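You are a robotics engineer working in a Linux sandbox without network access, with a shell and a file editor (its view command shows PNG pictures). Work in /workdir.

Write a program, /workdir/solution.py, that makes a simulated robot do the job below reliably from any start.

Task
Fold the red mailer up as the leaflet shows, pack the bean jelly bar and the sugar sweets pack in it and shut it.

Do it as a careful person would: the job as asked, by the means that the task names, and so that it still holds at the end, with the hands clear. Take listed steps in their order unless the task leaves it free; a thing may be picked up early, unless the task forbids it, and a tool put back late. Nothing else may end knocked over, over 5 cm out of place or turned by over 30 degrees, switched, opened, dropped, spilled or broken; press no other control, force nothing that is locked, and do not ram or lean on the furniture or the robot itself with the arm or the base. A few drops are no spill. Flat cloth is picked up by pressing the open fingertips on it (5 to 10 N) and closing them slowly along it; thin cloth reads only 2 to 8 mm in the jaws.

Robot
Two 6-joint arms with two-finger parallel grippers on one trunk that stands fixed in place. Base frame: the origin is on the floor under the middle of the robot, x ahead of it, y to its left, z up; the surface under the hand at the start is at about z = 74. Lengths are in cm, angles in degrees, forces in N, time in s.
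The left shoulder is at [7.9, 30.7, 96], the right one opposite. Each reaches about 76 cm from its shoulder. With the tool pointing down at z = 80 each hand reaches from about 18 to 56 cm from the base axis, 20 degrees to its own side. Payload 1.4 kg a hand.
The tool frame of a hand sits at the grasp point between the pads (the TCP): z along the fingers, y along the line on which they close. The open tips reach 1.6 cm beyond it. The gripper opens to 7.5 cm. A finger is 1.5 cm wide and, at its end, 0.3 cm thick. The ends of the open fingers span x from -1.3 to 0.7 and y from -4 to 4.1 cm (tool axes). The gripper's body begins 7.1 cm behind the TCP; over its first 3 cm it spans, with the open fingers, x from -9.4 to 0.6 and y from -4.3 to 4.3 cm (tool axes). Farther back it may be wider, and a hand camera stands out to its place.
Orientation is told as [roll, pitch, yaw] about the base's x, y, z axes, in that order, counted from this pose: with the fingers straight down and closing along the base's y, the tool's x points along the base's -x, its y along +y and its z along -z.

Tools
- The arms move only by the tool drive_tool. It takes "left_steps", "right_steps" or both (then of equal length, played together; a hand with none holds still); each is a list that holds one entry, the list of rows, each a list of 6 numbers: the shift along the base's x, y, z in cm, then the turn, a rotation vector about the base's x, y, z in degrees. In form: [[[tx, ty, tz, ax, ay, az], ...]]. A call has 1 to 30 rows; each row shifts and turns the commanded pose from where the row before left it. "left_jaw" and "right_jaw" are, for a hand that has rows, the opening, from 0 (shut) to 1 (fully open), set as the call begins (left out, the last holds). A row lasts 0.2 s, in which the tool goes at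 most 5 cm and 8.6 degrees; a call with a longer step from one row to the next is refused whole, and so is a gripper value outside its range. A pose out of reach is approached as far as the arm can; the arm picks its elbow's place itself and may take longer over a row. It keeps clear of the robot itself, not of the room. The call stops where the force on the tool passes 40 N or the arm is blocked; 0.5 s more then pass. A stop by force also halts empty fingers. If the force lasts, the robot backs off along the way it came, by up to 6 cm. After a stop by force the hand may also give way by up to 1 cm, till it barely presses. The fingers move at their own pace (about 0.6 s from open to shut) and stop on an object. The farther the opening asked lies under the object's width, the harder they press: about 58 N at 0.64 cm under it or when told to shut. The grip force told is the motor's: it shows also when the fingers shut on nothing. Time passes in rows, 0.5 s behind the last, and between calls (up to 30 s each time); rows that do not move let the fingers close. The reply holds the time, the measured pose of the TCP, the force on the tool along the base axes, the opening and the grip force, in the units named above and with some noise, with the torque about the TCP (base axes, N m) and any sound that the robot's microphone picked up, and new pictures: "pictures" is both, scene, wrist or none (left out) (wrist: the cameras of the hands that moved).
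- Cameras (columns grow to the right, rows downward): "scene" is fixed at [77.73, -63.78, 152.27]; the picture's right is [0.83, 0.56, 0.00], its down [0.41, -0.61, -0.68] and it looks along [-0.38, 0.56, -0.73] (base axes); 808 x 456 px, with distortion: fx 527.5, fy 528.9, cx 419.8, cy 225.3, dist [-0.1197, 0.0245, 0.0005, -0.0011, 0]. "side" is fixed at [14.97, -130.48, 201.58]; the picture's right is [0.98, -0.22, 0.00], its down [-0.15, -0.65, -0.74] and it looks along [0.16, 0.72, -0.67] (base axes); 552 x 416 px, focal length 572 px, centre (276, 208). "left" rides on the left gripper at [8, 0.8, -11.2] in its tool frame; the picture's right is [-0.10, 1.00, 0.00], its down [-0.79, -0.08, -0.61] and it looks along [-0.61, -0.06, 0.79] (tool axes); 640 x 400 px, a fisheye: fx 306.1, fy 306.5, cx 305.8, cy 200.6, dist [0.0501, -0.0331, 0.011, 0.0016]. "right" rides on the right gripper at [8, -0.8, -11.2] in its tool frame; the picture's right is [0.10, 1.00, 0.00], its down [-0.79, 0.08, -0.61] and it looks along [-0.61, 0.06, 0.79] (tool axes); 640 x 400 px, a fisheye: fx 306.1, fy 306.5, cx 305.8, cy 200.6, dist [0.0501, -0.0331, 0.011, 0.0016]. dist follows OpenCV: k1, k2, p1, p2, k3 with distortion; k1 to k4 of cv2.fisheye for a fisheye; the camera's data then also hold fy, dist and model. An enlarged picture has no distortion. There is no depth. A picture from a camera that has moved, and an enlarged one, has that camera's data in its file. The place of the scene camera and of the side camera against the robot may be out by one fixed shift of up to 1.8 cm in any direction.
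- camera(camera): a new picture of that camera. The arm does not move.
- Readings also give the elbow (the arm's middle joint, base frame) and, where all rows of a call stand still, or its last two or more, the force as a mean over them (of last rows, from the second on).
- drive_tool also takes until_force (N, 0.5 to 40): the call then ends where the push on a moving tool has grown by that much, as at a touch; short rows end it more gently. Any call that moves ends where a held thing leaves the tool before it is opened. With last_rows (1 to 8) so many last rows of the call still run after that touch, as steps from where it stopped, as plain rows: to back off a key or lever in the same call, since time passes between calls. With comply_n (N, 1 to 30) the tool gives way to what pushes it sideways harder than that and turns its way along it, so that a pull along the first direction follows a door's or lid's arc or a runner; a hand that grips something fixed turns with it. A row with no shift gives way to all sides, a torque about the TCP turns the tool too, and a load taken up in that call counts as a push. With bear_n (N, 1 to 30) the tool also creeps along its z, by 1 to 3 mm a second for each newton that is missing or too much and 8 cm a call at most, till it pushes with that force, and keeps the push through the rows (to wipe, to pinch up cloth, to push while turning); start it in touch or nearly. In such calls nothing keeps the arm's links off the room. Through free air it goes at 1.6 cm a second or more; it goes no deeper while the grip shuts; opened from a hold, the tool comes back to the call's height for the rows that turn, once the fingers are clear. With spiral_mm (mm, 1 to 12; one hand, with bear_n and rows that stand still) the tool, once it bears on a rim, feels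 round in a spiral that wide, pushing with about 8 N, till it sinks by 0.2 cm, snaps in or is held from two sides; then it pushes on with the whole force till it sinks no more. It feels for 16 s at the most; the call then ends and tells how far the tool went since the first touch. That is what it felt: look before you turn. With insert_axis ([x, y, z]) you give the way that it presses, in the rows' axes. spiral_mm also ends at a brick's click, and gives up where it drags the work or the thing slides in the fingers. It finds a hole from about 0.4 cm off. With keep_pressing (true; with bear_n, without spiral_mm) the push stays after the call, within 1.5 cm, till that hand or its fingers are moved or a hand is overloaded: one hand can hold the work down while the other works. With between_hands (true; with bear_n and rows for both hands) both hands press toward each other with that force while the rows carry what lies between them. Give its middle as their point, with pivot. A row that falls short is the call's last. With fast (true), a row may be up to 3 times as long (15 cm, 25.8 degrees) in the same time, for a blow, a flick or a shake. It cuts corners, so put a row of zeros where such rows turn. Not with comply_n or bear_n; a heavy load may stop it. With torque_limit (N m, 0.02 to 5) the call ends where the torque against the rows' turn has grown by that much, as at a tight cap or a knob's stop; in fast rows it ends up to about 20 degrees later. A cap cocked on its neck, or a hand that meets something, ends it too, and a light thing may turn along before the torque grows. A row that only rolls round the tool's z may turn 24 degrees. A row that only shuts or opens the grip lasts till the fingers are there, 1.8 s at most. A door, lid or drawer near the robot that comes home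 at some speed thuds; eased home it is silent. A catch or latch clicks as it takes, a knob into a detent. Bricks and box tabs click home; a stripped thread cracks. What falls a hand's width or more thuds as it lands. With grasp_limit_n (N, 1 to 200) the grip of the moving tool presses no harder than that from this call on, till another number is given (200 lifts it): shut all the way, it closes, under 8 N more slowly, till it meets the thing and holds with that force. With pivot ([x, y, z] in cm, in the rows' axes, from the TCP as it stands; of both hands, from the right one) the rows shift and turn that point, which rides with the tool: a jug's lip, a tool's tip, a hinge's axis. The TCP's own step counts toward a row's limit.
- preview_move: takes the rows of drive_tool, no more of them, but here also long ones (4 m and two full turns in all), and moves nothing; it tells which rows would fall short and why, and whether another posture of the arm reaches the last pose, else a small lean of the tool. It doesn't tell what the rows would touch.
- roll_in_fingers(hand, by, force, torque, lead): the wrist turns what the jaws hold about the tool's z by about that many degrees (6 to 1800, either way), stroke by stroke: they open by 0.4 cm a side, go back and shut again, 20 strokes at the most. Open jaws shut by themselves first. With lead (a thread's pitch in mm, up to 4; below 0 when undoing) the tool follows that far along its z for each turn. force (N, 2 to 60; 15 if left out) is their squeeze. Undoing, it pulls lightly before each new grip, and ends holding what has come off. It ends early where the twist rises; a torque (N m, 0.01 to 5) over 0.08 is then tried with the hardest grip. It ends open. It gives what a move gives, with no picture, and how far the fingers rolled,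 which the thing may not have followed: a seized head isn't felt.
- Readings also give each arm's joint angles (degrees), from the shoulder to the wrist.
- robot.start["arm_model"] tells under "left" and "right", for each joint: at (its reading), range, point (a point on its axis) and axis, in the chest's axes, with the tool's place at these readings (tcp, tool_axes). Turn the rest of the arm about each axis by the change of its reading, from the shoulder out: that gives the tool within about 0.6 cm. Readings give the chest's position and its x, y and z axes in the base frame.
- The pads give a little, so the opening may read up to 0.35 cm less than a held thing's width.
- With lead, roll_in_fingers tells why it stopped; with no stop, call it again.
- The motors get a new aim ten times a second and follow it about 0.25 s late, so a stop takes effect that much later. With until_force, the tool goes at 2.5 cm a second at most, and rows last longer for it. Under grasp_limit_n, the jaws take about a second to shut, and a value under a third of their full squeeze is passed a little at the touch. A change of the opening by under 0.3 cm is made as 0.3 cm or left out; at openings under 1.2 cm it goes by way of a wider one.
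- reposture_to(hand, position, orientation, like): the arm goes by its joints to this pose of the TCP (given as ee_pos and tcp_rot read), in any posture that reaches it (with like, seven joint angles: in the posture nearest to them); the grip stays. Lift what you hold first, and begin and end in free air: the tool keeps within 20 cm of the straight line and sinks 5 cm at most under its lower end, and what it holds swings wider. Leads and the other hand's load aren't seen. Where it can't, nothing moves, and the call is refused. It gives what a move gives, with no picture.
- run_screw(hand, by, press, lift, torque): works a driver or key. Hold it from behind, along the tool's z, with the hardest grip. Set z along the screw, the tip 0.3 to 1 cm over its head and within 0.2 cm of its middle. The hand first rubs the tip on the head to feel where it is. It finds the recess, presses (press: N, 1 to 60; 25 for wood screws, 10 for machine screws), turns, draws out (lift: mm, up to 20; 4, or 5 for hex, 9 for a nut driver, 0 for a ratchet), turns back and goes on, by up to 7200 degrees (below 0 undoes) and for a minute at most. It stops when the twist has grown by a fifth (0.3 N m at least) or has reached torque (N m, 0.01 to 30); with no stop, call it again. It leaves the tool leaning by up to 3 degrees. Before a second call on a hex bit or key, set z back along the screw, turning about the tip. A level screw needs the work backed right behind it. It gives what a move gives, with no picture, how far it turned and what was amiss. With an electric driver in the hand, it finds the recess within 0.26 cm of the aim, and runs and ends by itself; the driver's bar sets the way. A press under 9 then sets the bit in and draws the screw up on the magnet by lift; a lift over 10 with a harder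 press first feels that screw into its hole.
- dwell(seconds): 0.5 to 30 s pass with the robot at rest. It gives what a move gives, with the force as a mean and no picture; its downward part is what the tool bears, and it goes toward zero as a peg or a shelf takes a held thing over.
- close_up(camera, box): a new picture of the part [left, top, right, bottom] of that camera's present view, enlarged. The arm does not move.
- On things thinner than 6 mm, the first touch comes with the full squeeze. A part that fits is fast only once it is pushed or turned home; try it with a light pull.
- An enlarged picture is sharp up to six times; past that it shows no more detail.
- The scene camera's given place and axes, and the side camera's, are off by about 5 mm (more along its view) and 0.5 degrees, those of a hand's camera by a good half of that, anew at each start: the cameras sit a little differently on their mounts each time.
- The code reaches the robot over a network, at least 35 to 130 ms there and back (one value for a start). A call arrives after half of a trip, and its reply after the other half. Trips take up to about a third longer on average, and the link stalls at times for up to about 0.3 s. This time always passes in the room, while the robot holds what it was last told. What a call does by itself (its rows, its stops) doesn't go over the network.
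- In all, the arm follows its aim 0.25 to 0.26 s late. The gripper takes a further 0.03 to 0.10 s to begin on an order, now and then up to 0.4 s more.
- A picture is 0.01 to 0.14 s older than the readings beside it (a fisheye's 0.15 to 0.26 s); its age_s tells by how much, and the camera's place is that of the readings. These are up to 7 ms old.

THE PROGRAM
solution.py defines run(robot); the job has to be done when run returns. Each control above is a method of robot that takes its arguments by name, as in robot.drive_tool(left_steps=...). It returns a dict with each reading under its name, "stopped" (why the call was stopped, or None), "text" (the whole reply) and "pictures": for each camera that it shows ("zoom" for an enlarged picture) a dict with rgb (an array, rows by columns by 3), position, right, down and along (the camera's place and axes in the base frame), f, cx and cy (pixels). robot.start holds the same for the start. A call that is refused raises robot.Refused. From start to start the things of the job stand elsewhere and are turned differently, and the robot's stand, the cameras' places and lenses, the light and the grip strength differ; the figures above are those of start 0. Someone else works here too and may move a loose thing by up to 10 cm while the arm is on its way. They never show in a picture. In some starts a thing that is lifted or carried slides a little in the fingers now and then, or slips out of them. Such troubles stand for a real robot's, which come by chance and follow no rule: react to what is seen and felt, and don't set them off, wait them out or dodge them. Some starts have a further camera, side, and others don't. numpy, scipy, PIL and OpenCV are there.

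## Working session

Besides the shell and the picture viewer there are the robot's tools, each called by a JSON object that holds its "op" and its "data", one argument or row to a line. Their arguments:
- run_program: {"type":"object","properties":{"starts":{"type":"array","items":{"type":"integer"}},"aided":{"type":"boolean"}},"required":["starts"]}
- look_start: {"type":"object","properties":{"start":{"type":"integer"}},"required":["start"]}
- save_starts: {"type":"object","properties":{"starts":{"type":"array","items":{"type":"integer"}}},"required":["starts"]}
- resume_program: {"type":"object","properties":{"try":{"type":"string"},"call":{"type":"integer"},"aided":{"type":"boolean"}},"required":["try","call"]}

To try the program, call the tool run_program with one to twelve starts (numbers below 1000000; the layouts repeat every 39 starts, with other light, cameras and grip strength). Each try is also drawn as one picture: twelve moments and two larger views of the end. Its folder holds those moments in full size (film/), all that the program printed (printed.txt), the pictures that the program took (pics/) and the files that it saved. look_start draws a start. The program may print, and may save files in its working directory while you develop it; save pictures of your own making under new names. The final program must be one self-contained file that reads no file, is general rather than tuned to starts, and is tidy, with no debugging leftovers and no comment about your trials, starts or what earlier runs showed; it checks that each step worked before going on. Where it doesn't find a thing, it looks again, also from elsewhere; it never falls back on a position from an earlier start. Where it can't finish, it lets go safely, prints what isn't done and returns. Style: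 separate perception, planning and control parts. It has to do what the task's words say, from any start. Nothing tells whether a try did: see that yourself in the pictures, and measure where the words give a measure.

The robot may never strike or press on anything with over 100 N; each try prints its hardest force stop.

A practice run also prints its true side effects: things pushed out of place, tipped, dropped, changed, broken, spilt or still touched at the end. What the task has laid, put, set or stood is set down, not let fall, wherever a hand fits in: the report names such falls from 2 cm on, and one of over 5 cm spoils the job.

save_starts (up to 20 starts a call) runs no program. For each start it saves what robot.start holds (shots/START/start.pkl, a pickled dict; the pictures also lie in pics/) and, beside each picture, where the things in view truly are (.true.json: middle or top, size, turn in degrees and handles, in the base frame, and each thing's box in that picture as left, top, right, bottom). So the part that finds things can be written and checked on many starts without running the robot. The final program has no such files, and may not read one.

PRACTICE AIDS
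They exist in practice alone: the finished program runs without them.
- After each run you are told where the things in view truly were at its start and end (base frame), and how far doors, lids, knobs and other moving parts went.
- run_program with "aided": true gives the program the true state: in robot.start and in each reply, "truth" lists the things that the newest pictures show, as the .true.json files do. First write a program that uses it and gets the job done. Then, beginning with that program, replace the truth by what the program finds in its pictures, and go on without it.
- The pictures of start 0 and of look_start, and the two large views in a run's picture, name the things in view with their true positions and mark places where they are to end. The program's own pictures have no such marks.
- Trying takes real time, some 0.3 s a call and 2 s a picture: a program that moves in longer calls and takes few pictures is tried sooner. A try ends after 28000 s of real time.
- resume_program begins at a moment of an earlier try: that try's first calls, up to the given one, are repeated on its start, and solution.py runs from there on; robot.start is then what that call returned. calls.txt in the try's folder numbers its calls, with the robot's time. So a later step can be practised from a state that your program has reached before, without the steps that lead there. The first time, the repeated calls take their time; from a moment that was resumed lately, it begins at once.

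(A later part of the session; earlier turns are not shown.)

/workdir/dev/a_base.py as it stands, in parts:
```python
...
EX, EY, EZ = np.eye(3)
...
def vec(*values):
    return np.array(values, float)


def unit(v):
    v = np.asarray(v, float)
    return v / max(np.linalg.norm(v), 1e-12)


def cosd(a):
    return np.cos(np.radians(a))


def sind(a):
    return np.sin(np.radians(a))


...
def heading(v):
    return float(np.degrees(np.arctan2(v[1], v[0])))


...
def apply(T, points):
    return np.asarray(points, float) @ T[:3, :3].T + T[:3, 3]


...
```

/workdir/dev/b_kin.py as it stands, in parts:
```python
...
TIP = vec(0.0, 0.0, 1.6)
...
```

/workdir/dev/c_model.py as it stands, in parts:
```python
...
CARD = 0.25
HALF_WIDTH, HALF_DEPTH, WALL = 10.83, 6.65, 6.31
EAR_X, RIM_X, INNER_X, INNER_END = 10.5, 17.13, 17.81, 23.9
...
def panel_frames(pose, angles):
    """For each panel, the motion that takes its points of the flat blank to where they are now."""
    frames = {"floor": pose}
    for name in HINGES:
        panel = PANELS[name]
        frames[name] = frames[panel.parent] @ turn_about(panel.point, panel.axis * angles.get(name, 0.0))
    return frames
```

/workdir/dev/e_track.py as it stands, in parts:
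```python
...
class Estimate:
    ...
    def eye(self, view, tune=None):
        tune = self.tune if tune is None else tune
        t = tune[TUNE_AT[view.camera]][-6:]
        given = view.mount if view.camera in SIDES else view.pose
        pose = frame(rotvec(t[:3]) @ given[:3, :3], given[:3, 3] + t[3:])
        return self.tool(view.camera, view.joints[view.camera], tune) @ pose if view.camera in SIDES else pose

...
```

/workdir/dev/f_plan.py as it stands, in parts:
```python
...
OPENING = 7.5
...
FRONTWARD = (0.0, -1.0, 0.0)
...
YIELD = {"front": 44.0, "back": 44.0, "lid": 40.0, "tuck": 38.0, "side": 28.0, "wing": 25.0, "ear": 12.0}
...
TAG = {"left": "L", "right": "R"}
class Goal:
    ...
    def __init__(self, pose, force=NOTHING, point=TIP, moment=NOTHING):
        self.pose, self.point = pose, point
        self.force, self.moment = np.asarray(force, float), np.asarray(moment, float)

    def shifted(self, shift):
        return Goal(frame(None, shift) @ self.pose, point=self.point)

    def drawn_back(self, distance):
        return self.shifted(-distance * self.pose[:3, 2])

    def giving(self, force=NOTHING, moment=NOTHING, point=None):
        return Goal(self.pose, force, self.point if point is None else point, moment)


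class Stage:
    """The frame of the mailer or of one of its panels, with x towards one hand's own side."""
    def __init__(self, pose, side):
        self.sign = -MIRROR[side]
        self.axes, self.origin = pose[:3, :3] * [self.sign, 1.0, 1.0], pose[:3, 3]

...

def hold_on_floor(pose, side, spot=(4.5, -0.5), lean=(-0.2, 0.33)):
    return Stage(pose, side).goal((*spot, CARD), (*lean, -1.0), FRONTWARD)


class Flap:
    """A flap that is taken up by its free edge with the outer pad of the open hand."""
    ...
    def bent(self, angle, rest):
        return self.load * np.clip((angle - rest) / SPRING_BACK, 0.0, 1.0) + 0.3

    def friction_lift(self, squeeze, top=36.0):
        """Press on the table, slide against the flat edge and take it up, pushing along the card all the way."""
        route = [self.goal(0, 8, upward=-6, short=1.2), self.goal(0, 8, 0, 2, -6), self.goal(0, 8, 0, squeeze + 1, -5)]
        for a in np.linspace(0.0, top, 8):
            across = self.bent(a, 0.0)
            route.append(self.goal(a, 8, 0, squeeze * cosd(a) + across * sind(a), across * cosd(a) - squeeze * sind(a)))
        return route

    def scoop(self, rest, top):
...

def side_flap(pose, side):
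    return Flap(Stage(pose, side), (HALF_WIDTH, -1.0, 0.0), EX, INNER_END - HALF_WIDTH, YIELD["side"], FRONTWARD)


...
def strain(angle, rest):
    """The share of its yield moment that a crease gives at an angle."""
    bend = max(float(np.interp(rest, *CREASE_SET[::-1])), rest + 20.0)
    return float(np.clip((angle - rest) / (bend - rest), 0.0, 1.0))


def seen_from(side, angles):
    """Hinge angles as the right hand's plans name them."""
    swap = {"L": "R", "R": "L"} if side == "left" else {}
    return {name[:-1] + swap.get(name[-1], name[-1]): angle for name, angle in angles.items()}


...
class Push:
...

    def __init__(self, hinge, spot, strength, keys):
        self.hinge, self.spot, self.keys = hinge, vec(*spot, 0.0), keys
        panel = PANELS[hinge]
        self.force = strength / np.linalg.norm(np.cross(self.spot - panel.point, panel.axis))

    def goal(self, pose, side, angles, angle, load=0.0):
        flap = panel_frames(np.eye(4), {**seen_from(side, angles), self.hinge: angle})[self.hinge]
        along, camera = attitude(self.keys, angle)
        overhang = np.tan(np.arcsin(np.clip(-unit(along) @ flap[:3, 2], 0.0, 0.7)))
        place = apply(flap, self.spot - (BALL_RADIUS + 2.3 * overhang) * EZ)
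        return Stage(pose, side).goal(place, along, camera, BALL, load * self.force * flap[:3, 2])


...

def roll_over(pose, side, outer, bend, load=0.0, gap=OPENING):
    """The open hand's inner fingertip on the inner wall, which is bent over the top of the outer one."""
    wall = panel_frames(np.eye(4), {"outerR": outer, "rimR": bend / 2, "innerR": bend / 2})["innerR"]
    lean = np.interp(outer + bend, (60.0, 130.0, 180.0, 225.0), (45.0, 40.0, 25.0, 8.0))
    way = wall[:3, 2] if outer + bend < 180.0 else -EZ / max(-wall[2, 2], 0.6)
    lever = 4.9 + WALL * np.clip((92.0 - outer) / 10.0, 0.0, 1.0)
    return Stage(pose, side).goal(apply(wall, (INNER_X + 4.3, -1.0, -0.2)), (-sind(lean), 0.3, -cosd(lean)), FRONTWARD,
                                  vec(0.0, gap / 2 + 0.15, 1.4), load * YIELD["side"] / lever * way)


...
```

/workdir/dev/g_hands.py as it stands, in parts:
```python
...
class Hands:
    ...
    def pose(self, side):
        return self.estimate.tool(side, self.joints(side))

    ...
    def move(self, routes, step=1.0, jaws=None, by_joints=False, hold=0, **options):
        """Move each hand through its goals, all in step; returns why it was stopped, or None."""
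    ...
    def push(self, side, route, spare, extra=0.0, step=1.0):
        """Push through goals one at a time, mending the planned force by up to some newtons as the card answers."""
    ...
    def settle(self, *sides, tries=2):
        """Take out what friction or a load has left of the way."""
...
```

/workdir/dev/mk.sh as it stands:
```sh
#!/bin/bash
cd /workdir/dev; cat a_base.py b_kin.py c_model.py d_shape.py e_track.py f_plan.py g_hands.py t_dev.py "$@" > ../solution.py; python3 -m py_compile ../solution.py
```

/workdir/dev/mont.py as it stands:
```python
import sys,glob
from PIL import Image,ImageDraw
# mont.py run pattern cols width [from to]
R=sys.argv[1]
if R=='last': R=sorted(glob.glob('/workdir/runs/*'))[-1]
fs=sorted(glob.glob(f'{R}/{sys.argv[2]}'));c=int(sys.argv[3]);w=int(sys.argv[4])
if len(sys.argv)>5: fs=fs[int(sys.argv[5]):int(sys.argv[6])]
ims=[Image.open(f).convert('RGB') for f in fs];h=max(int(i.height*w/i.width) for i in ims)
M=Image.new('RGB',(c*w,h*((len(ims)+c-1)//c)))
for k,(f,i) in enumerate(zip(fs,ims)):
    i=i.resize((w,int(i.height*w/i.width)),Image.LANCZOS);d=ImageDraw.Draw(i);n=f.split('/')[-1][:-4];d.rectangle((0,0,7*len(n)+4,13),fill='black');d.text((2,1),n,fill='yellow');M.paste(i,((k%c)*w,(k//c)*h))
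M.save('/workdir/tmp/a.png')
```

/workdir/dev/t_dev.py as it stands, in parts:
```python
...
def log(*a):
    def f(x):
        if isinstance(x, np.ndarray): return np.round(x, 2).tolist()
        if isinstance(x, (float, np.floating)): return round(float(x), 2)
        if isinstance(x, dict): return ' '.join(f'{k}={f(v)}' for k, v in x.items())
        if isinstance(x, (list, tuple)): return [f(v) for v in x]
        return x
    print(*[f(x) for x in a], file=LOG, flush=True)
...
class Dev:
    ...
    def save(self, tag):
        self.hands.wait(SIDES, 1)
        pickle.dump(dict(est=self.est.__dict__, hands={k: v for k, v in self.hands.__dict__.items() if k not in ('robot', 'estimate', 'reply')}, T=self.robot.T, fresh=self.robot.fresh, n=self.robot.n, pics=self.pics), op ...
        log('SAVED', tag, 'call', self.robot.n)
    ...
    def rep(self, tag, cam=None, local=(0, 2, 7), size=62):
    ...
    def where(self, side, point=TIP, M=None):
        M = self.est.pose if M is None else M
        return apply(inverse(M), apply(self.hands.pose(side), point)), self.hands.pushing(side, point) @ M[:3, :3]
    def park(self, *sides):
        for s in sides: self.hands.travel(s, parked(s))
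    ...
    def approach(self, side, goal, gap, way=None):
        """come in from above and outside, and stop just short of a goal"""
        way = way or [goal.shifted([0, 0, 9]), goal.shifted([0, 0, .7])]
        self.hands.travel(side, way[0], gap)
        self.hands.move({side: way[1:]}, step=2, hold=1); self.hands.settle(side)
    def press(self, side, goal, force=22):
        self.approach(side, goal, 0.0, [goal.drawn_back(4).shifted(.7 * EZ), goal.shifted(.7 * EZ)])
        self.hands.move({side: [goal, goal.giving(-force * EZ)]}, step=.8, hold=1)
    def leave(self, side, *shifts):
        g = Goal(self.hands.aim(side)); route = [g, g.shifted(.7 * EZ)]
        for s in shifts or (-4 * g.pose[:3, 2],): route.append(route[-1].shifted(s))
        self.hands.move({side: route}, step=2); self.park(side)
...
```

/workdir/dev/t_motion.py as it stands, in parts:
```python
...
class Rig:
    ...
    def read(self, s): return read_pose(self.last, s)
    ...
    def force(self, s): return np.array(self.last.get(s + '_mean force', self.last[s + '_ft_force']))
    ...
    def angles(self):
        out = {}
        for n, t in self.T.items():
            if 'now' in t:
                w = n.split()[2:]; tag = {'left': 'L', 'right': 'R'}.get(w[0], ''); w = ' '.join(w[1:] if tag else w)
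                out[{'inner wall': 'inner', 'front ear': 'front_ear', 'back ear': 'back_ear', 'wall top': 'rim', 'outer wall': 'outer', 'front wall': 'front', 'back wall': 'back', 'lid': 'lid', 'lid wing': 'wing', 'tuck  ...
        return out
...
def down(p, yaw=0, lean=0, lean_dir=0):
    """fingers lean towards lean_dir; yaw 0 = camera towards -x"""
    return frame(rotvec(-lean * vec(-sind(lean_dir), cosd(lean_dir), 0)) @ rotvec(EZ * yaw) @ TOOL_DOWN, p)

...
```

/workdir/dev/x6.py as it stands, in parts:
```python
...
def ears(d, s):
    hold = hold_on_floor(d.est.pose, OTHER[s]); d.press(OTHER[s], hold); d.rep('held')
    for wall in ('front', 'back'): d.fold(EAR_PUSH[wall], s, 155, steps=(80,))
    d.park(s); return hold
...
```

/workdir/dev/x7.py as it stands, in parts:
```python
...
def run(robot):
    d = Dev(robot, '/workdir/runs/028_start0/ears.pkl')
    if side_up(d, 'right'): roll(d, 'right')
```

View /workdir/tmp/a.png

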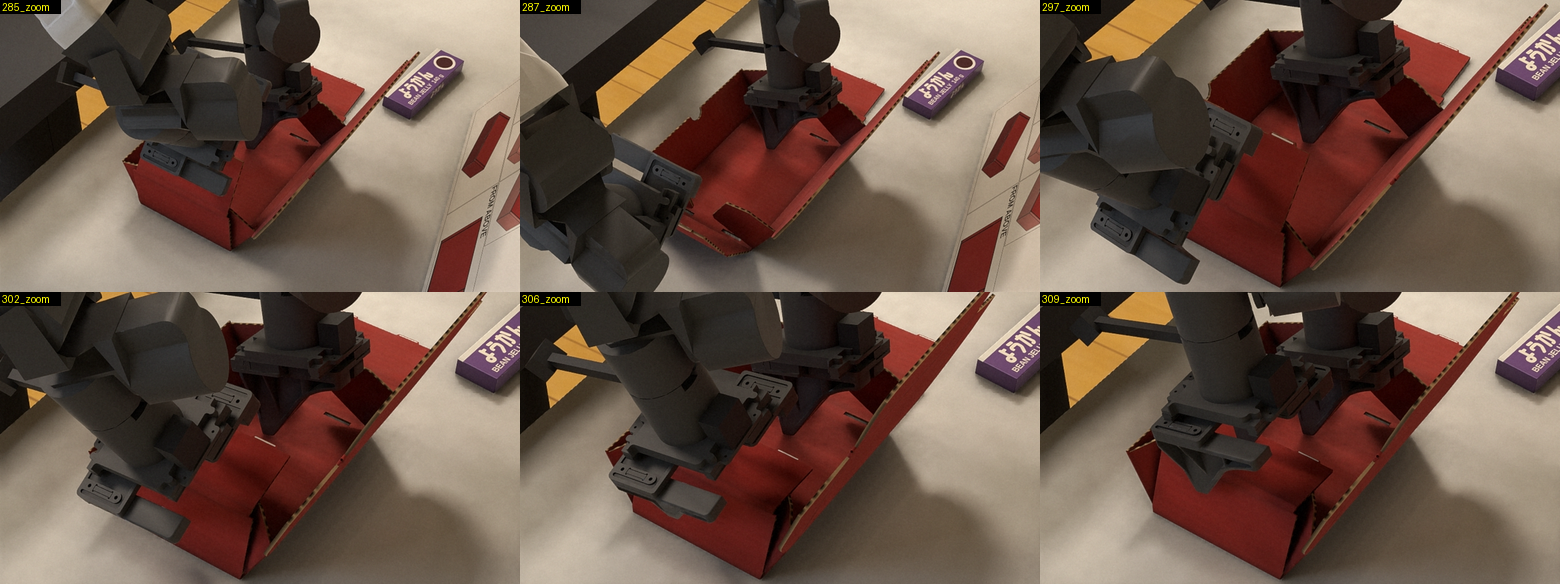

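```bash
cd /workdir/dev; python3 - <<'E'
s=open('f_plan.py').read()
i=s.index('def roll_over(')
s=s[:i]+'''def side_frames(outer, bend):
    return panel_frames(np.eye(4), {"outerR": outer, "rimR": bend / 2, "innerR": bend / 2})


def roll_over(pose, side, outer, bend, force=0.0, slant=0.0):
    """The open hand's inner fingertip on the inner wall, pushing at a slant from its normal towards the rim."""
    wall = side_frames(outer, bend)["innerR"]
    lean = np.interp(outer + bend, (60.0, 130.0, 190.0), (45.0, 42.0, 36.0))
    way = wall[:3, :3] @ vec(-sind(slant), 0.0, cosd(slant))
    return Stage(pose, side).goal(apply(wall, (INNER_X + 4.6, -1.0, -0.2)), (-sind(lean), 0.3, -cosd(lean)), FRONTWARD,
                                  vec(0.0, OPENING / 2 + 0.15, 1.4), force * way)


def pinch(pose, side, outer, bend, depth=4.2):
    """The fingertips on both walls of the roll, a depth from the rim: the goal and the opening."""
    frames = side_frames(outer, bend)
    inner = apply(frames["innerR"], (INNER_X + depth, -1.0, 0.0))
    outside = apply(frames["outerR"], (RIM_X - depth, -1.0, 0.0))
    along = unit(np.cross(EY, outside - inner)) + 0.3 * EY
    goal = Stage(pose, side).goal((inner + outside) / 2, along, FRONTWARD)
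    return goal, float(np.linalg.norm(outside - inner))
'''
open('f_plan.py','w').write(s)
E
cat > x9.py <<'E'
def roll(d, s):
    h, est = d.hands, d.est; T = TAG[s]; M = est.pose; a0 = est.angles['outer' + T]; d.watch = ('outer' + T, 'rim' + T, 'inner' + T)
    b0 = est.angles['rim' + T] + est.angles['inner' + T]; G = roll_over(M, s, a0 - 12, b0); d.approach(s, G, 7.5, [G.drawn_back(4), G])
    e = 0
    for arc in (((a0, b0, .3, 0), (65, b0 + 6, 1.2, 10), (80, b0 + 12, 2.2, 15), (90, b0 + 18, 3, 25), (92, 52, 5, 35), (90, 64, 6, 38)), ((86, 78, 6, 35), (82, 90, 5.5, 28)), ((80, 102, 5, 18), (80, 112, 5, 10))):
        route = [roll_over(M, s, *a) for a in arc]; e = h.push(s, route, 3, e); d.rep(f'roll {arc[-1]}', local=(0, 0, 5), size=45); log('    ', d.where(s, route[-1].point, M), e)
        if e is None: return
    d.save('rolled' + T)
    for outer, bend in ((80, 112), (82, 124), (84, 136), (86, 148), (88, 160), (90, 172), (90, 182)):
        G, gap = pinch(M, s, outer, bend)
        h.move({s: G.giving(4 * G.pose[:3, 2])}, jaws={s: gap}, step=1, hold=1, grasp_limit_n=25); d.rep(f'pinch {outer} {bend} {gap:.1f}', local=(0, 0, 5), size=45); log('    ', h.gap(s), d.where(s, TIP, M))
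    d.save('squeezed' + T)
def run(robot):
    d = Dev(robot, '/workdir/runs/030_start0/sideR.pkl'); roll(d, 'right')
E
./mk.sh x9.py; cd ..; python3 tmp/dry.py 0; cat > tmp/q.py <<'E'
exec(open('/workdir/dev/chk.py').read())
M=np.eye(4)
for o,b in ((80,112),(86,148),(90,182)):
    G,g=pinch(M,'right',o,b);print(G.pose[:3,2].round(2),apply(G.pose,TIP).round(2),round(g,2))
G=roll_over(M,'right',80,112,5,10);print(G.pose[:3,2].round(2),apply(G.pose,G.point).round(2),G.force.round(1))
E
python3 tmp/q.py
```

```text
calls 32 rows 60
[-0.67  0.29 -0.69] [ 9.31 -1.    4.11] 5.58
[-0.33  0.29 -0.9 ] [ 9.58 -1.    2.76] 3.24
[ 0.02  0.29 -0.96] [10.56 -1.    2.22] 0.78
[-0.56  0.29 -0.77] [ 6.87 -1.    6.16] [ 1.9  0.  -4.6]
```

{"op": "resume_program", "data": {
  "try": "030_start0",
  "call": 244,
  "aided": true
}}

```text
start 0: the program ran to its end; ended at 415 s after 31 calls; force stops 0; side effects: gift is still touched; gift right side is still touched; gift right inner is still touched; picture: runs/032_start0/film.png
truly, at the start (base frame, cm): red mailer middle [33.7, -12.4, 74.1], turned -80.0 degrees; bean jelly bar middle [48.9, 19.3, 74.9], turned 72.0 degrees; red mailer inside top [34.1, -12.3, 74.3], turned -80.0 degrees; sugar sweets pack middle [55.3, -33.0, 74.9], turned 94.0 degrees; red mailer right inner wall middle [37.3, -33.0, 74.1], turned to 0.0 degrees (shut 90.0, open 0.0); red mailer right front ear middle [26.5, -27.4, 74.1], turned to -0.0 degrees (shut 90.0, open 0.0); red mailer right wall top middle [36.7, -29.6, 74.1], turned to 0.0 degrees (shut 90.0, open 0.0); red mailer right outer wall middle [36.1, -26.2, 74.1], turned to 0.0 degrees (shut 90.0, open 0.0); red mailer left inner wall middle [30.0, 8.2, 74.1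], turned to 0.0 degrees (shut 90.0, open 0.0); red mailer left wall top middle [30.6, 4.8, 74.1], turned to 0.0 degrees (shut 90.0, open 0.0); red mailer right back ear middle [45.5, -24.0, 74.1], turned to 0.0 degrees (shut 90.0, open 0.0); red mailer left outer wall middle [31.2, 1.4, 74.1], turned to 0.0 degrees (shut 90.0, open 0.0); red mailer left back ear middle [40.9, 2.5, 74.1], turned to 0.0 degrees (shut 90.0, open 0.0); red mailer front wall middle [24.0, -14.1, 74.1], turned to 0.0 degrees (shut 90.0, open 0.0)
truly, at the end (base frame, cm): red mailer middle [38.9, -0.4, 74.1], turned -91.0 degrees; bean jelly bar middle [51.8, 28.6, 74.9], turned 83.0 degrees; red mailer inside top [39.3, -0.4, 74.3], turned -91.0 degrees; sugar sweets pack middle [55.3, -33.0, 74.9], turned 94.0 degrees; red mailer right wall top middle [38.8, -8.0, 79.5], turned to 99.9 degrees (shut 90.0, open 0.0); red mailer right outer wall middle [38.8, -9.7, 76.9], turned to 118.6 degrees (shut 90.0, open 0.0); red mailer right inner wall middle [38.8, -5.7, 76.9], turned to 10.9 degrees (shut 90.0, open 0.0); red mailer right front ear middle [30.7, -7.9, 76.8], turned to 168.7 degrees (shut 90.0, open 0.0); red mailer left front ear middle [32.7, 10.5, 78.4], turned to 82.9 degrees (shut 90.0, open 0.0); red mailer front wall middle [30.2, -0.3, 76.5], turned to 49.9 degrees (shut 90.0, open 0.0); red mailer right back ear middle [47.0, -8.1, 76.8], turned to 168.7 degrees (shut 90.0, open 0.0); red mailer left outer wall middle [39.0, 13.6, 74.2], turned to 0.5 degrees (shut 90.0, open 0.0); red mailer left back ear middle [45.3, 10.2, 78.4], turned to 85.5 degrees (shut 90.0, open 0.0); red mailer back wall middle [47.6, -0.5, 76.6], turned to 49.5 degrees (shut 90.0, open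 0.0); red mailer left wall top middle [39.1, 17.0, 74.2], turned to -0.1 degrees (shut 90.0, open 0.0); red mailer left inner wall middle [39.1, 20.5, 74.2], turned to 0.0 degrees (shut 90.0, open 0.0)
truly, parts that move: red mailer right inner wall turns from 90 (shut) to 0 (open) degrees: 0 at the start, -1.6 to 31.6 on the way, 10.9 at the end; red mailer right front ear turns from 90 (shut) to 0 (open) degrees: -0 at the start, -0 to 168.7 on the way, 168.7 at the end; red mailer right wall top turns from 90 (shut) to 0 (open) degrees: 0 at the start, 0 to 99.9 on the way, 99.9 at the end; red mailer right outer wall turns from 90 (shut) to 0 (open) degrees: 0 at the start, 0 to 118.6 on the way, 118.6 at the end; red mailer left inner wall turns from 90 (shut) to 0 (open) degrees: 0 at the start, 0 to 0 on the way, 0 at the end; red mailer left wall top turns from 90 (shut) to 0 (open) degrees: 0 at the start, -0.1 to 0 on the way, -0.1 at the end; red mailer right back ear turns from 90 (shut) to 0 (open) degrees: 0 at the start, 0 to 168.7 on the way, 168.7 at the end; red mailer left outer wall turns from 90 (shut) to 0 (open) degrees: 0 at the start, 0 to 0.6 on the way, 0.5 at the end
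```

```bash
cd /workdir; cat runs/032_start0/log.txt; python3 dev/mont.py last 'pics/*zoom.png' 3 520 0 9
```

```text
[253] roll (90, 64, 6, 38): [38.9, -0.4, 74.0, -0.6, 0.0] front=68.2 back=60.0 lid=5.8 front_earR=111.7 back_earR=112.8 outerR=96.7 rimR=41.2 innerR=12.7 front_earL=82.9 back_earL=85.5
     [[6.92, -1.06, 8.94], [-0.82, 0.24, -4.98]] -1.88
[256] roll (82, 90, 5.5, 28): [38.9, -0.4, 74.0, -0.5, 0.0] front_earR=115.8 back_earR=117.0 rimR=43.5 innerR=15.9
     [[6.74, -0.99, 8.46], [-1.02, 0.73, -6.54]] -1.32
[259] roll (80, 112, 5, 10): [38.9, -0.4, 74.0, -0.6, 0.0] back=62.2 front_earR=131.5 back_earR=125.2 outerR=101.6 rimR=37.1 innerR=31.6
     [[6.3, -0.86, 7.65], [-0.26, 0.99, -9.81]] 1.6
SAVED rolledR call 260
[262] pinch 80 112 5.6: [38.9, -0.4, 74.0, -0.5, 0.0] front=66.1 back_earR=126.9 rimR=39.4 innerR=29.6
     5.72 [[8.57, -0.64, 5.28], [-2.1, 1.2, -5.24]]
[264] pinch 82 124 4.8: [38.9, -0.4, 74.0, -0.5, 0.0] front=64.3 back=64.4 front_earR=141.6 back_earR=141.4 outerR=105.6 rimR=47.5
     5.02 [[8.37, -0.46, 5.02], [-2.44, 1.25, -7.78]]
[266] pinch 84 136 4.1: [38.9, -0.4, 74.0, -0.6, 0.0] back=62.8 front_earR=149.6 back_earR=149.5 outerR=108.4 rimR=52.7 innerR=27.7
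     4.05 [[8.2, -0.0, 5.18], [-3.39, 1.89, -11.85]]
[268] pinch 86 148 3.2: [38.9, -0.4, 74.0, -0.6, 0.0] front=61.6 front_earR=152.1 back_earR=152.2 rimR=55.0 innerR=25.3
     3.4 [[7.98, 0.04, 5.47], [-4.06, 3.41, -16.88]]
[270] pinch 88 160 2.4: [38.9, -0.4, 74.0, -0.6, 0.0] 
     3.02 [[7.91, 0.03, 5.75], [-2.79, 4.16, -19.91]]
[272] pinch 90 172 1.5: [38.9, -0.4, 74.0, -0.6, 0.0] front=60.0 back_earR=153.6 outerR=110.5 rimR=57.4 innerR=22.5
     2.78 [[7.81, 0.06, 5.95], [-0.53, 4.55, -20.34]]
[274] pinch 90 182 0.8: [38.9, -0.4, 74.0, -0.6, 0.0] front=49.9 back=49.5 front_earR=168.7 back_earR=168.7 outerR=118.6 rimR=99.4 innerR=11.5
     1.97 [[7.93, 0.3, 4.83], [1.66, 3.28, -15.91]]
SAVED squeezedR call 275
```

View /workdir/tmp/a.png

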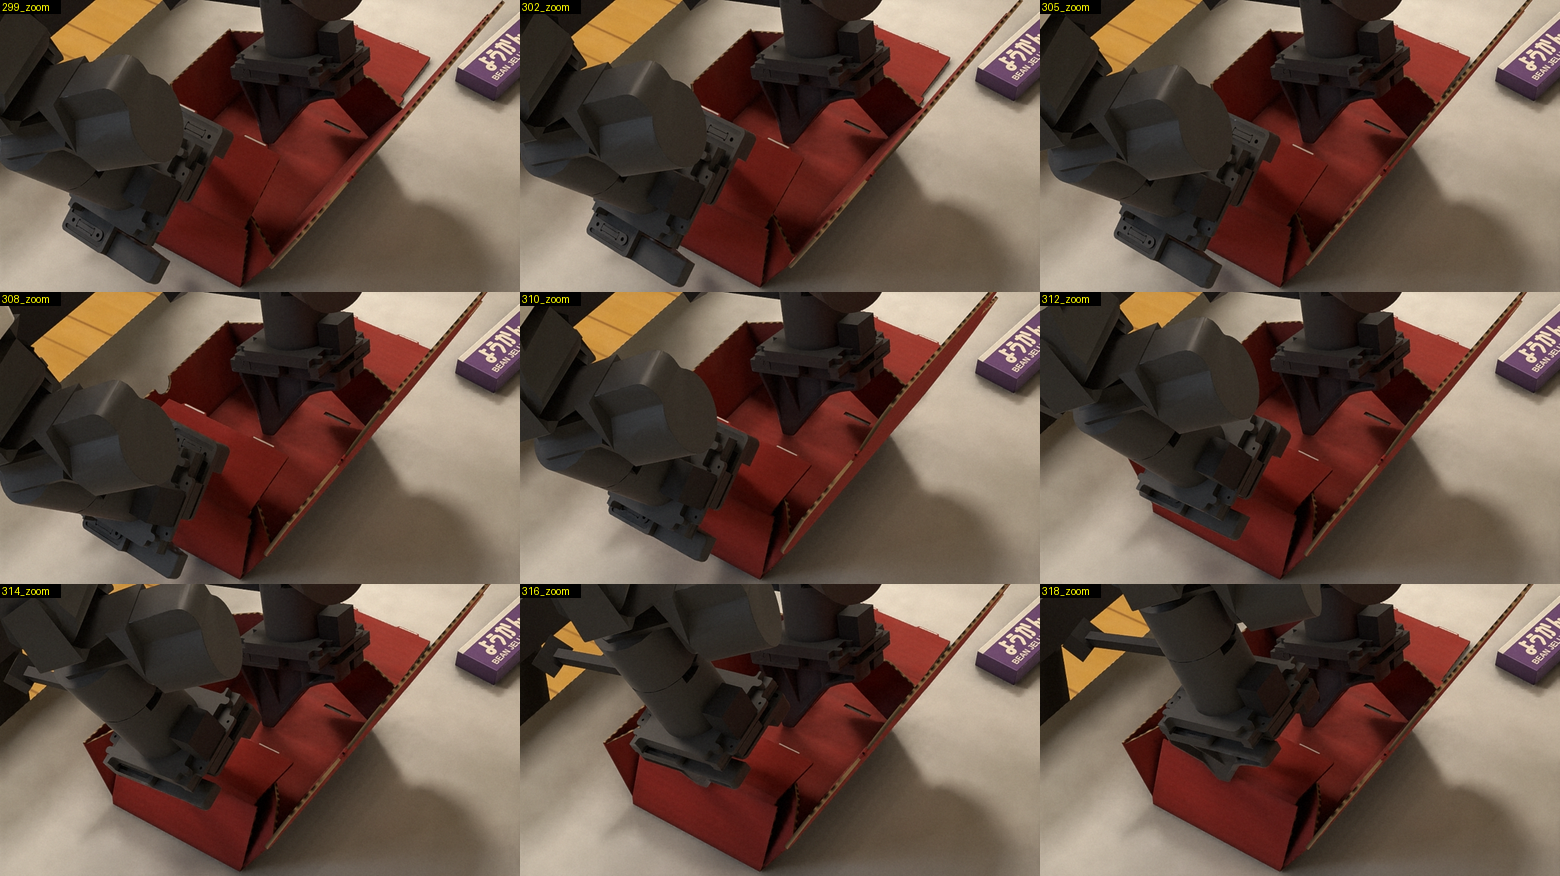

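```bash
cd /workdir/dev; python3 - <<'E'
s=open('f_plan.py').read()
i=s.index('def roll_over(');j=s.index('def pinch(')
s=s[:i]+'''def astride_ears(pose, side, angles, share):
    """The fingertips on the sloping top edges of both ears of one side: the goal and the opening."""
    frames = panel_frames(np.eye(4), seen_from(side, angles))
    spot = vec(14.2, 12.5, CARD / 2) + share * vec(2.45, -1.35, 0.0)
    front, back = apply(frames["front_earR"], spot * [1, -1, 1]), apply(frames["back_earR"], spot)
    along = np.cross(back - front, EX)
    goal = Stage(pose, side).goal((front + back) / 2, along, np.cross(along, back - front), TIP - 0.3 * EX)
    return goal, float(np.linalg.norm(back - front)) - 0.3


'''+s[j:]
s=s.replace('''    def friction_lift(self, squeeze, top=36.0):
        """Press on the table, slide against the flat edge and take it up, pushing along the card all the way."""
        route = [self.goal(0, 8, upward=-6, short=1.2), self.goal(0, 8, 0, 2, -6), self.goal(0, 8, 0, squeeze + 1, -5)]
        for a in np.linspace(0.0, top, 8):
            across = self.bent(a, 0.0)
            route.append(self.goal(a, 8, 0, squeeze * cosd(a) + across * sind(a), across * cosd(a) - squeeze * sind(a)))
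        return route
''','''    def pushed(self, angle, lean, depth, across, along):
        """A goal with forces across the flap and along it towards its crease."""
        return self.goal(angle, lean, depth, along * cosd(angle) + across * sind(angle),
                         across * cosd(angle) - along * sind(angle))

    def friction_lift(self, squeeze, top=36.0, lean=8.0):
        """Press on the table, slide against the flat edge and take it up, pushing along the card all the way."""
        route = [self.goal(0, lean, 0, 0, -6, 1.2), self.goal(0, lean, 0, 2, -6), self.goal(0, lean, 0, squeeze + 1, -5)]
        for a in np.linspace(0.0, top, 8):
            route.append(self.pushed(a, lean, 0, self.bent(a, 0.0), squeeze * np.interp(a, (30.0, 60.0), (1.0, 0.5))))
        return route

    def turn_over(self, rest):
        """Take a raised edge right over, never pushing upward, so that the panel before it stays down."""
        route = [self.goal(rest, 8, 1.0, short=2.5), self.goal(rest, 8, 1.0)]
        for a in np.linspace(rest, 180.0, 16)[1:]:
            across = self.bent(a, rest) * (1.0 if a < 80 else 1.25)
            along = min(8.0, across * np.tan(np.radians(max(100.0 - a, 0.0))))
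            route.append(self.pushed(a, np.interp(a, (60.0, 120.0), (8.0, 45.0)), np.interp(a, (60.0, 100.0), (1.0, 1.6)),
                                     across, along))
        return route
''')
s=s.replace('''def side_flap(pose, side):
    return Flap(Stage(pose, side), (HALF_WIDTH, -1.0, 0.0), EX, INNER_END - HALF_WIDTH, YIELD["side"], FRONTWARD)
''','''def inner_flap(pose, side):
    return Flap(Stage(pose, side), (INNER_END - 6.5, -1.0, 0.0), EX, 6.5, YIELD["side"], FRONTWARD)


def outer_flap(pose, side):
    return Flap(Stage(pose, side), (HALF_WIDTH, -1.0, 0.0), EX, 6.6, YIELD["side"], FRONTWARD)
''')
open('f_plan.py','w').write(s)
E
cat > x9.py <<'E'
def edge_angle(est, s, hinge):
    edge = apply(panel_frames(np.eye(4), seen_from(s, est.angles))['innerR'], (INNER_END, 0, 0)); return heading([edge[0] - hinge, edge[2]])
def crease_roll(d, s):
    h, est = d.hands, d.est; T = TAG[s]; d.watch = ('outer' + T, 'rim' + T, 'inner' + T); M = est.pose
    flap = inner_flap(M, s)
    for squeeze in (8, 9):
        route = flap.friction_lift(squeeze, 48)
        d.approach(s, route[0], 7.5)
        h.move({s: route[:3]}, step=.5, hold=1)
        h.move({s: route[3:]}, step=.6, hold=1); d.rep('lifted'); log('    ', d.where(s, route[-1].point, M))
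        h.move({s: [flap.goal(34, 8, 0, 3, 0), flap.goal(22, 8, 0, short=2)]}, step=1, hold=1); est.angles['rim' + T] = 22; d.rep('free')
        rest = edge_angle(est, s, 17.4)
        if rest > 12: break
        h.move({s: route[0].shifted([0, 0, 8])}, step=1)
    else: return False
    route = flap.turn_over(rest)
    h.move({s: route[0]}, step=1.5); h.move({s: route[1:8]}, step=1.0, hold=1); d.rep('half'); log('    ', d.where(s, route[-1].point, M))
    h.move({s: route[8:]}, step=1.0, hold=5); d.rep('over'); log('    ', d.where(s, route[-1].point, M))
    h.move({s: [flap.pushed(a, 45, 1.6, 4 * strain(a, 95), 0) for a in (160, 140, 120, 100, 85)] + [flap.goal(85, 45, 1.6).drawn_back(3)]}, step=1.5); d.rep('free')
    return True
def lift_roll(d, s):
    h, est = d.hands, d.est; T = TAG[s]; M = est.pose; flap = outer_flap(M, s)
    route = flap.friction_lift(6.5, 48, 25)
    h.move({s: [route[0].shifted(4 * EZ).drawn_back(1), route[0].shifted(.7 * EZ)]}, step=2, hold=1); h.settle(s)
    h.move({s: route[:3]}, step=.5, hold=1); h.move({s: route[3:]}, step=.6, hold=1); d.rep('lifted'); log('    ', d.where(s, route[-1].point, M))
    h.move({s: [flap.goal(34, 25, 0, 3, 0), flap.goal(22, 25, 0, short=2)]}, step=1, hold=1); d.rep('free')
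    d.park(s)
def hold_ears(d, s):
    h, est = d.hands, d.est; M = est.pose; A = dict(est.angles); d.watch = ('front', 'back')
    share = next((u for u in np.linspace(.4, .9, 6) if astride_ears(M, s, A, u)[1] < 7.5), .9)
    G, gap = astride_ears(M, s, A, share); log('share', share, gap); d.approach(s, G, gap)
    h.move({s: [G, G.giving(-6 * EZ)]}, step=.5, hold=1); d.rep('on ears', local=(0, 0, 5), size=45)
    for u in np.linspace(0, 1, 6)[1:]:
        G, gap = astride_ears(M, s, {**A, **{w: A[w] + (92 - A[w]) * u for w in ('front', 'back')}}, share)
        h.move({s: G.giving(-8 * EZ)}, jaws={s: gap}, step=.5, hold=1); d.rep(f'gap {gap:.1f}', local=(0, 0, 5), size=45); log('    ', d.where(s, TIP, M))
    h.move({s: G.giving(-18 * EZ)}, step=.5, hold=1); d.rep('pressed', local=(0, 0, 5), size=45)
def run(robot):
    d = Dev(robot, '/workdir/runs/028_start0/ears.pkl')
    d.press('left', hold_on_floor(d.est.pose, 'left')); d.rep('held')
    if crease_roll(d, 'right'): lift_roll(d, 'right')
    d.leave('left'); d.save('creased'); hold_ears(d, 'left'); d.save('held')
E
./mk.sh x9.py; cd ..; python3 tmp/dry.py 0; grep share tmp/log.txt
```

```text
26 {'lcard': -1.5} ['move:952', 'leave:1150', 'run:1221']
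calls 46 rows 256
share 0.8 7.43
```

{"op": "resume_program", "data": {
  "try": "028_start0",
  "call": 218,
  "aided": true
}}

```text
start 0: the program ran to its end; ended at 412 s after 49 calls; force stops 0; side effects: gift left front ear is still touched; picture: runs/033_start0/film.png
truly, at the start (base frame, cm): red mailer middle [33.7, -12.4, 74.1], turned -80.0 degrees; bean jelly bar middle [48.9, 19.3, 74.9], turned 72.0 degrees; red mailer inside top [34.1, -12.3, 74.3], turned -80.0 degrees; sugar sweets pack middle [55.3, -33.0, 74.9], turned 94.0 degrees; red mailer right inner wall middle [37.3, -33.0, 74.1], turned to 0.0 degrees (shut 90.0, open 0.0); red mailer right front ear middle [26.5, -27.4, 74.1], turned to -0.0 degrees (shut 90.0, open 0.0); red mailer right wall top middle [36.7, -29.6, 74.1], turned to 0.0 degrees (shut 90.0, open 0.0); red mailer right outer wall middle [36.1, -26.2, 74.1], turned to 0.0 degrees (shut 90.0, open 0.0); red mailer left inner wall middle [30.0, 8.2, 74.1], turned to 0.0 degrees (shut 90.0, open 0.0); red mailer left wall top middle [30.6, 4.8, 74.1], turned to 0.0 degrees (shut 90.0, open 0.0); red mailer right back ear middle [45.5, -24.0, 74.1], turned to 0.0 degrees (shut 90.0, open 0.0); red mailer left outer wall middle [31.2, 1.4, 74.1], turned to 0.0 degrees (shut 90.0, open 0.0); red mailer left back ear middle [40.9, 2.5, 74.1], turned to 0.0 degrees (shut 90.0, open 0.0); red mailer front wall middle [24.0, -14.1, 74.1], turned to 0.0 degrees (shut 90.0, open 0.0)
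truly, at the end (base frame, cm): red mailer middle [39.1, -0.5, 74.1], turned -91.0 degrees; bean jelly bar middle [51.8, 28.6, 74.9], turned 83.0 degrees; red mailer inside top [39.5, -0.5, 74.3], turned -91.0 degrees; sugar sweets pack middle [55.3, -33.0, 74.9], turned 94.0 degrees; red mailer left front ear middle [33.9, 11.6, 77.9], turned to 59.4 degrees (shut 90.0, open 0.0); red mailer left outer wall middle [39.4, 13.5, 74.2], turned to 0.5 degrees (shut 90.0, open 0.0); red mailer left wall top middle [39.5, 17.0, 74.2], turned to -0.1 degrees (shut 90.0, open 0.0); red mailer left back ear middle [44.0, 10.8, 77.8], turned to 72.5 degrees (shut 90.0, open 0.0); red mailer left inner wall middle [39.5, 20.4, 74.2], turned to 0.0 degrees (shut 90.0, open 0.0); red mailer front wall middle [31.2, -0.3, 77.0], turned to 67.5 degrees (shut 90.0, open 0.0); red mailer back wall middle [46.5, -0.7, 77.2], turned to 75.6 degrees (shut 90.0, open 0.0); red mailer left lid wing middle [48.5, 11.4, 86.8], turned to 0.3 degrees (shut 90.0, open 0.0); red mailer lid middle [48.3, -0.7, 86.7], turned to 5.7 degrees (shut 90.0, open 0.0); red mailer right front ear middle [33.8, -11.2, 78.1], turned to 83.4 degrees (shut 90.0, open 0.0); red mailer right back ear middle [43.4, -11.5, 77.8], turned to 82.3 degrees (shut 90.0, open 0.0); red mailer right inner wall middle [38.8, -15.8, 79.9], turned to 86.8 degrees (shut 90.0, open 0.0)
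truly, parts that move: red mailer right inner wall turns from 90 (shut) to 0 (open) degrees: 0 at the start, 0 to 154.2 on the way, 86.8 at the end; red mailer right front ear turns from 90 (shut) to 0 (open) degrees: -0 at the start, -0 to 90.8 on the way, 83.4 at the end; red mailer right wall top turns from 90 (shut) to 0 (open) degrees: 0 at the start, 0 to 25.8 on the way, 10.9 at the end; red mailer right outer wall turns from 90 (shut) to 0 (open) degrees: 0 at the start, 0 to 58.9 on the way, 26.4 at the end; red mailer left inner wall turns from 90 (shut) to 0 (open) degrees: 0 at the start, 0 to 0 on the way, 0 at the end; red mailer left wall top turns from 90 (shut) to 0 (open) degrees: 0 at the start, -0.1 to 0 on the way, -0.1 at the end; red mailer right back ear turns from 90 (shut) to 0 (open) degrees: 0 at the start, 0 to 82.3 on the way, 82.3 at the end; red mailer left outer wall turns from 90 (shut) to 0 (open) degrees: 0 at the start, 0 to 0.6 on the way, 0.5 at the end
```

```bash
cd /workdir; cat runs/033_start0/log.txt; python3 dev/mont.py last 'pics/*zoom.png' 4 400 1 17
```

```text
[224] held: [38.9, -0.4, 74.0, -0.5, 0.0] front=66.1 back=59.0 lid=5.8 front_earR=83.5 back_earR=82.3 front_earL=82.9 back_earL=85.5
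[229] lifted: [38.9, -0.4, 74.0, -0.5, 0.0] rimR=16.3 innerR=37.6
     [[21.28, -1.03, 5.36], [-6.31, -0.0, -3.12]]
[231] free: [38.9, -0.4, 74.0, -0.5, 0.0] rimR=2.9 innerR=15.1
[234] half: [38.9, -0.4, 74.0, -0.5, 0.0] outerR=15.7 rimR=18.7 innerR=54.0
     [[17.55, -1.09, 5.19], [-4.95, 0.02, -1.87]]
[236] over: [38.9, -0.4, 74.0, -0.5, 0.0] outerR=-0.0 rimR=25.8 innerR=154.2
     [[13.25, -0.93, 0.82], [-4.34, 0.17, -10.37]]
[238] free: [38.9, -0.4, 74.0, -0.5, 0.0] outerR=2.2 rimR=10.9 innerR=86.9
[242] lifted: [38.9, -0.4, 74.0, -0.6, 0.0] outerR=58.9
     [[13.75, -0.92, 5.05], [-3.01, 0.09, 1.15]]
[244] free: [38.9, -0.4, 74.0, -0.6, 0.0] outerR=26.4
SAVED creased call 248
share 0.8 7.43
[254] on ears: [38.9, -0.4, 74.0, -0.7, 0.0] 
[256] gap 6.1: [38.9, -0.4, 74.0, -0.8, 0.0] front=68.4 back=64.7 front_earL=79.6 back_earL=82.0
     [[-11.38, 0.44, 6.49], [-0.38, 0.67, -11.38]]
[258] gap 4.8: [39.0, -0.4, 74.0, -1.1, 0.0] back=72.7 front_earL=72.4 back_earL=75.7
     [[-11.97, 0.12, 5.99], [0.41, 0.35, -10.28]]
[260] gap 3.5: [39.1, -0.5, 74.0, -1.4, 0.0] back=81.7 front_earL=66.8 back_earL=72.6
     [[-12.04, -0.21, 5.22], [0.43, 0.28, -9.53]]
[262] gap 2.4: [39.1, -0.5, 74.0, -1.4, 0.0] back=75.7 front_earL=64.8
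     [[-11.62, -1.15, 3.27], [-0.28, 0.13, -2.48]]
[264] gap 1.4: [39.1, -0.5, 74.0, -1.4, 0.0] 
     [[-11.44, -1.01, 2.83], [-0.53, 0.27, -3.95]]
[266] pressed: [39.1, -0.5, 74.0, -1.2, 0.0] front_earL=59.5
SAVED held call 267
```

View /workdir/tmp/a.png

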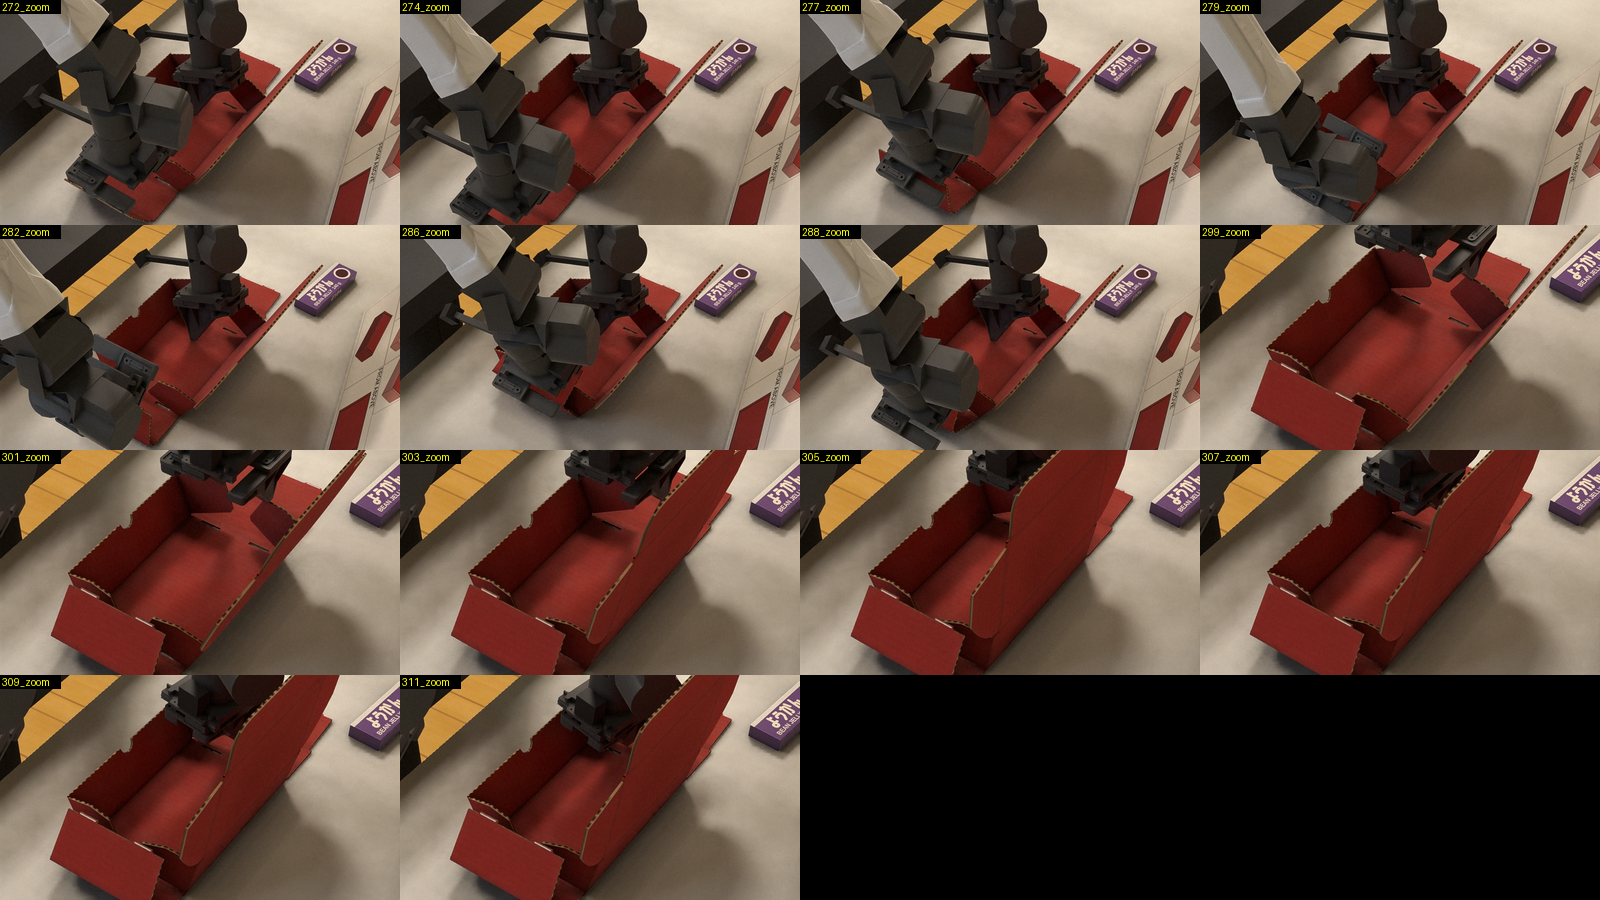

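```bash
cd /workdir; cat tmp/p2.py | head -40; cd dev; python3 - <<'E'
s=open('f_plan.py').read()
i=s.index('def astride_ears(');j=s.index('def pinch(')
s=s[:i]+s[j:]
s=s.replace('''    def __init__(self, hinge, spot, strength, keys):
        self.hinge, self.spot, self.keys = hinge, vec(*spot, 0.0), keys
''','''    def __init__(self, hinge, spot, strength, keys, touched=None):
        self.hinge, self.spot, self.keys, self.touched = hinge, vec(*spot, 0.0), keys, touched or hinge
''').replace("self.hinge: angle})[self.hinge]","self.hinge: angle})[self.touched]").replace("spot=(4.5, -0.5), lean=(-0.2, 0.33)","spot=(4.4, -1.25), lean=(0.12, 0.43)")
open('f_plan.py','w').write(s)
E
```

```text
exec(open('/workdir/dev/chk.py').read())
M=mpose(39,0,0);EARS=dict(front_earR=84,front_earL=84,back_earR=84,back_earL=84)
def hold(h): return hold_on_floor(M,'left',h[:2],h[2:]).pose
def hf(h): return [measure({'left':(hold(h),0)},panel_frames(M,dict(front=f,back=b,lid=9,**EARS,**k)),{'left':['floor']}) for f,b,k in ((70,65,{}),(90,88,{}),(88,88,dict(outerL=90,rimL=90,innerL=90)))]+[{'cmd':(trunk_gap(robot_balls('left',forward('left',backward('left',hold(h))[0]+joint_lead('left',backward('left',hold(h))[0],-22*EZ))[0],0))-.5,'')}]
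h=opt(hf,[4.5,-1,-.15,.45],[.3,1,.2,.2],200);show('hold',hf(h))
def route(hinge,spot,p,lo):
    P=Push(hinge,spot,1,[(lo,*p[:3]),(95,*p[3:6])]);ms=[]
    for a in (lo,65,80,95):
        base=dict(front=70,back=65,lid=9,**EARS);F=panel_frames(M,{**base,hinge:a});G=P.goal(M,'right',base,a)
        ms.append(measure({'right':(G.pose,0)},F,{},{'right':[hinge]}));ms[-1]['hands']=(ball_gap(robot_balls('right',G.pose,0),robot_balls('left',hold(h),0))/2,'')
        ms[-1]['face']=((G.pose[:3,2]@F[hinge][:3,2]-np.interp(a,(lo,95),(-.6,-.1)))*8,'')
        if a==lo: ms.append(measure({'right':(G.drawn_back(6).pose,0)},panel_frames(M,{**base,hinge:lo+12})))
    return ms
for hinge,spot,p in (('front',(7.5,-10.7),[-.4,.3,-60,-.4,.3,-60]),('back',(8.8,10.7),[-1.4,-.2,-30,-1.2,-.2,-30])):
    f=lambda x:route(hinge,spot,x,50)
    x=opt(f,p,[.3,.3,30]*2,300);show(hinge,f(x))
```

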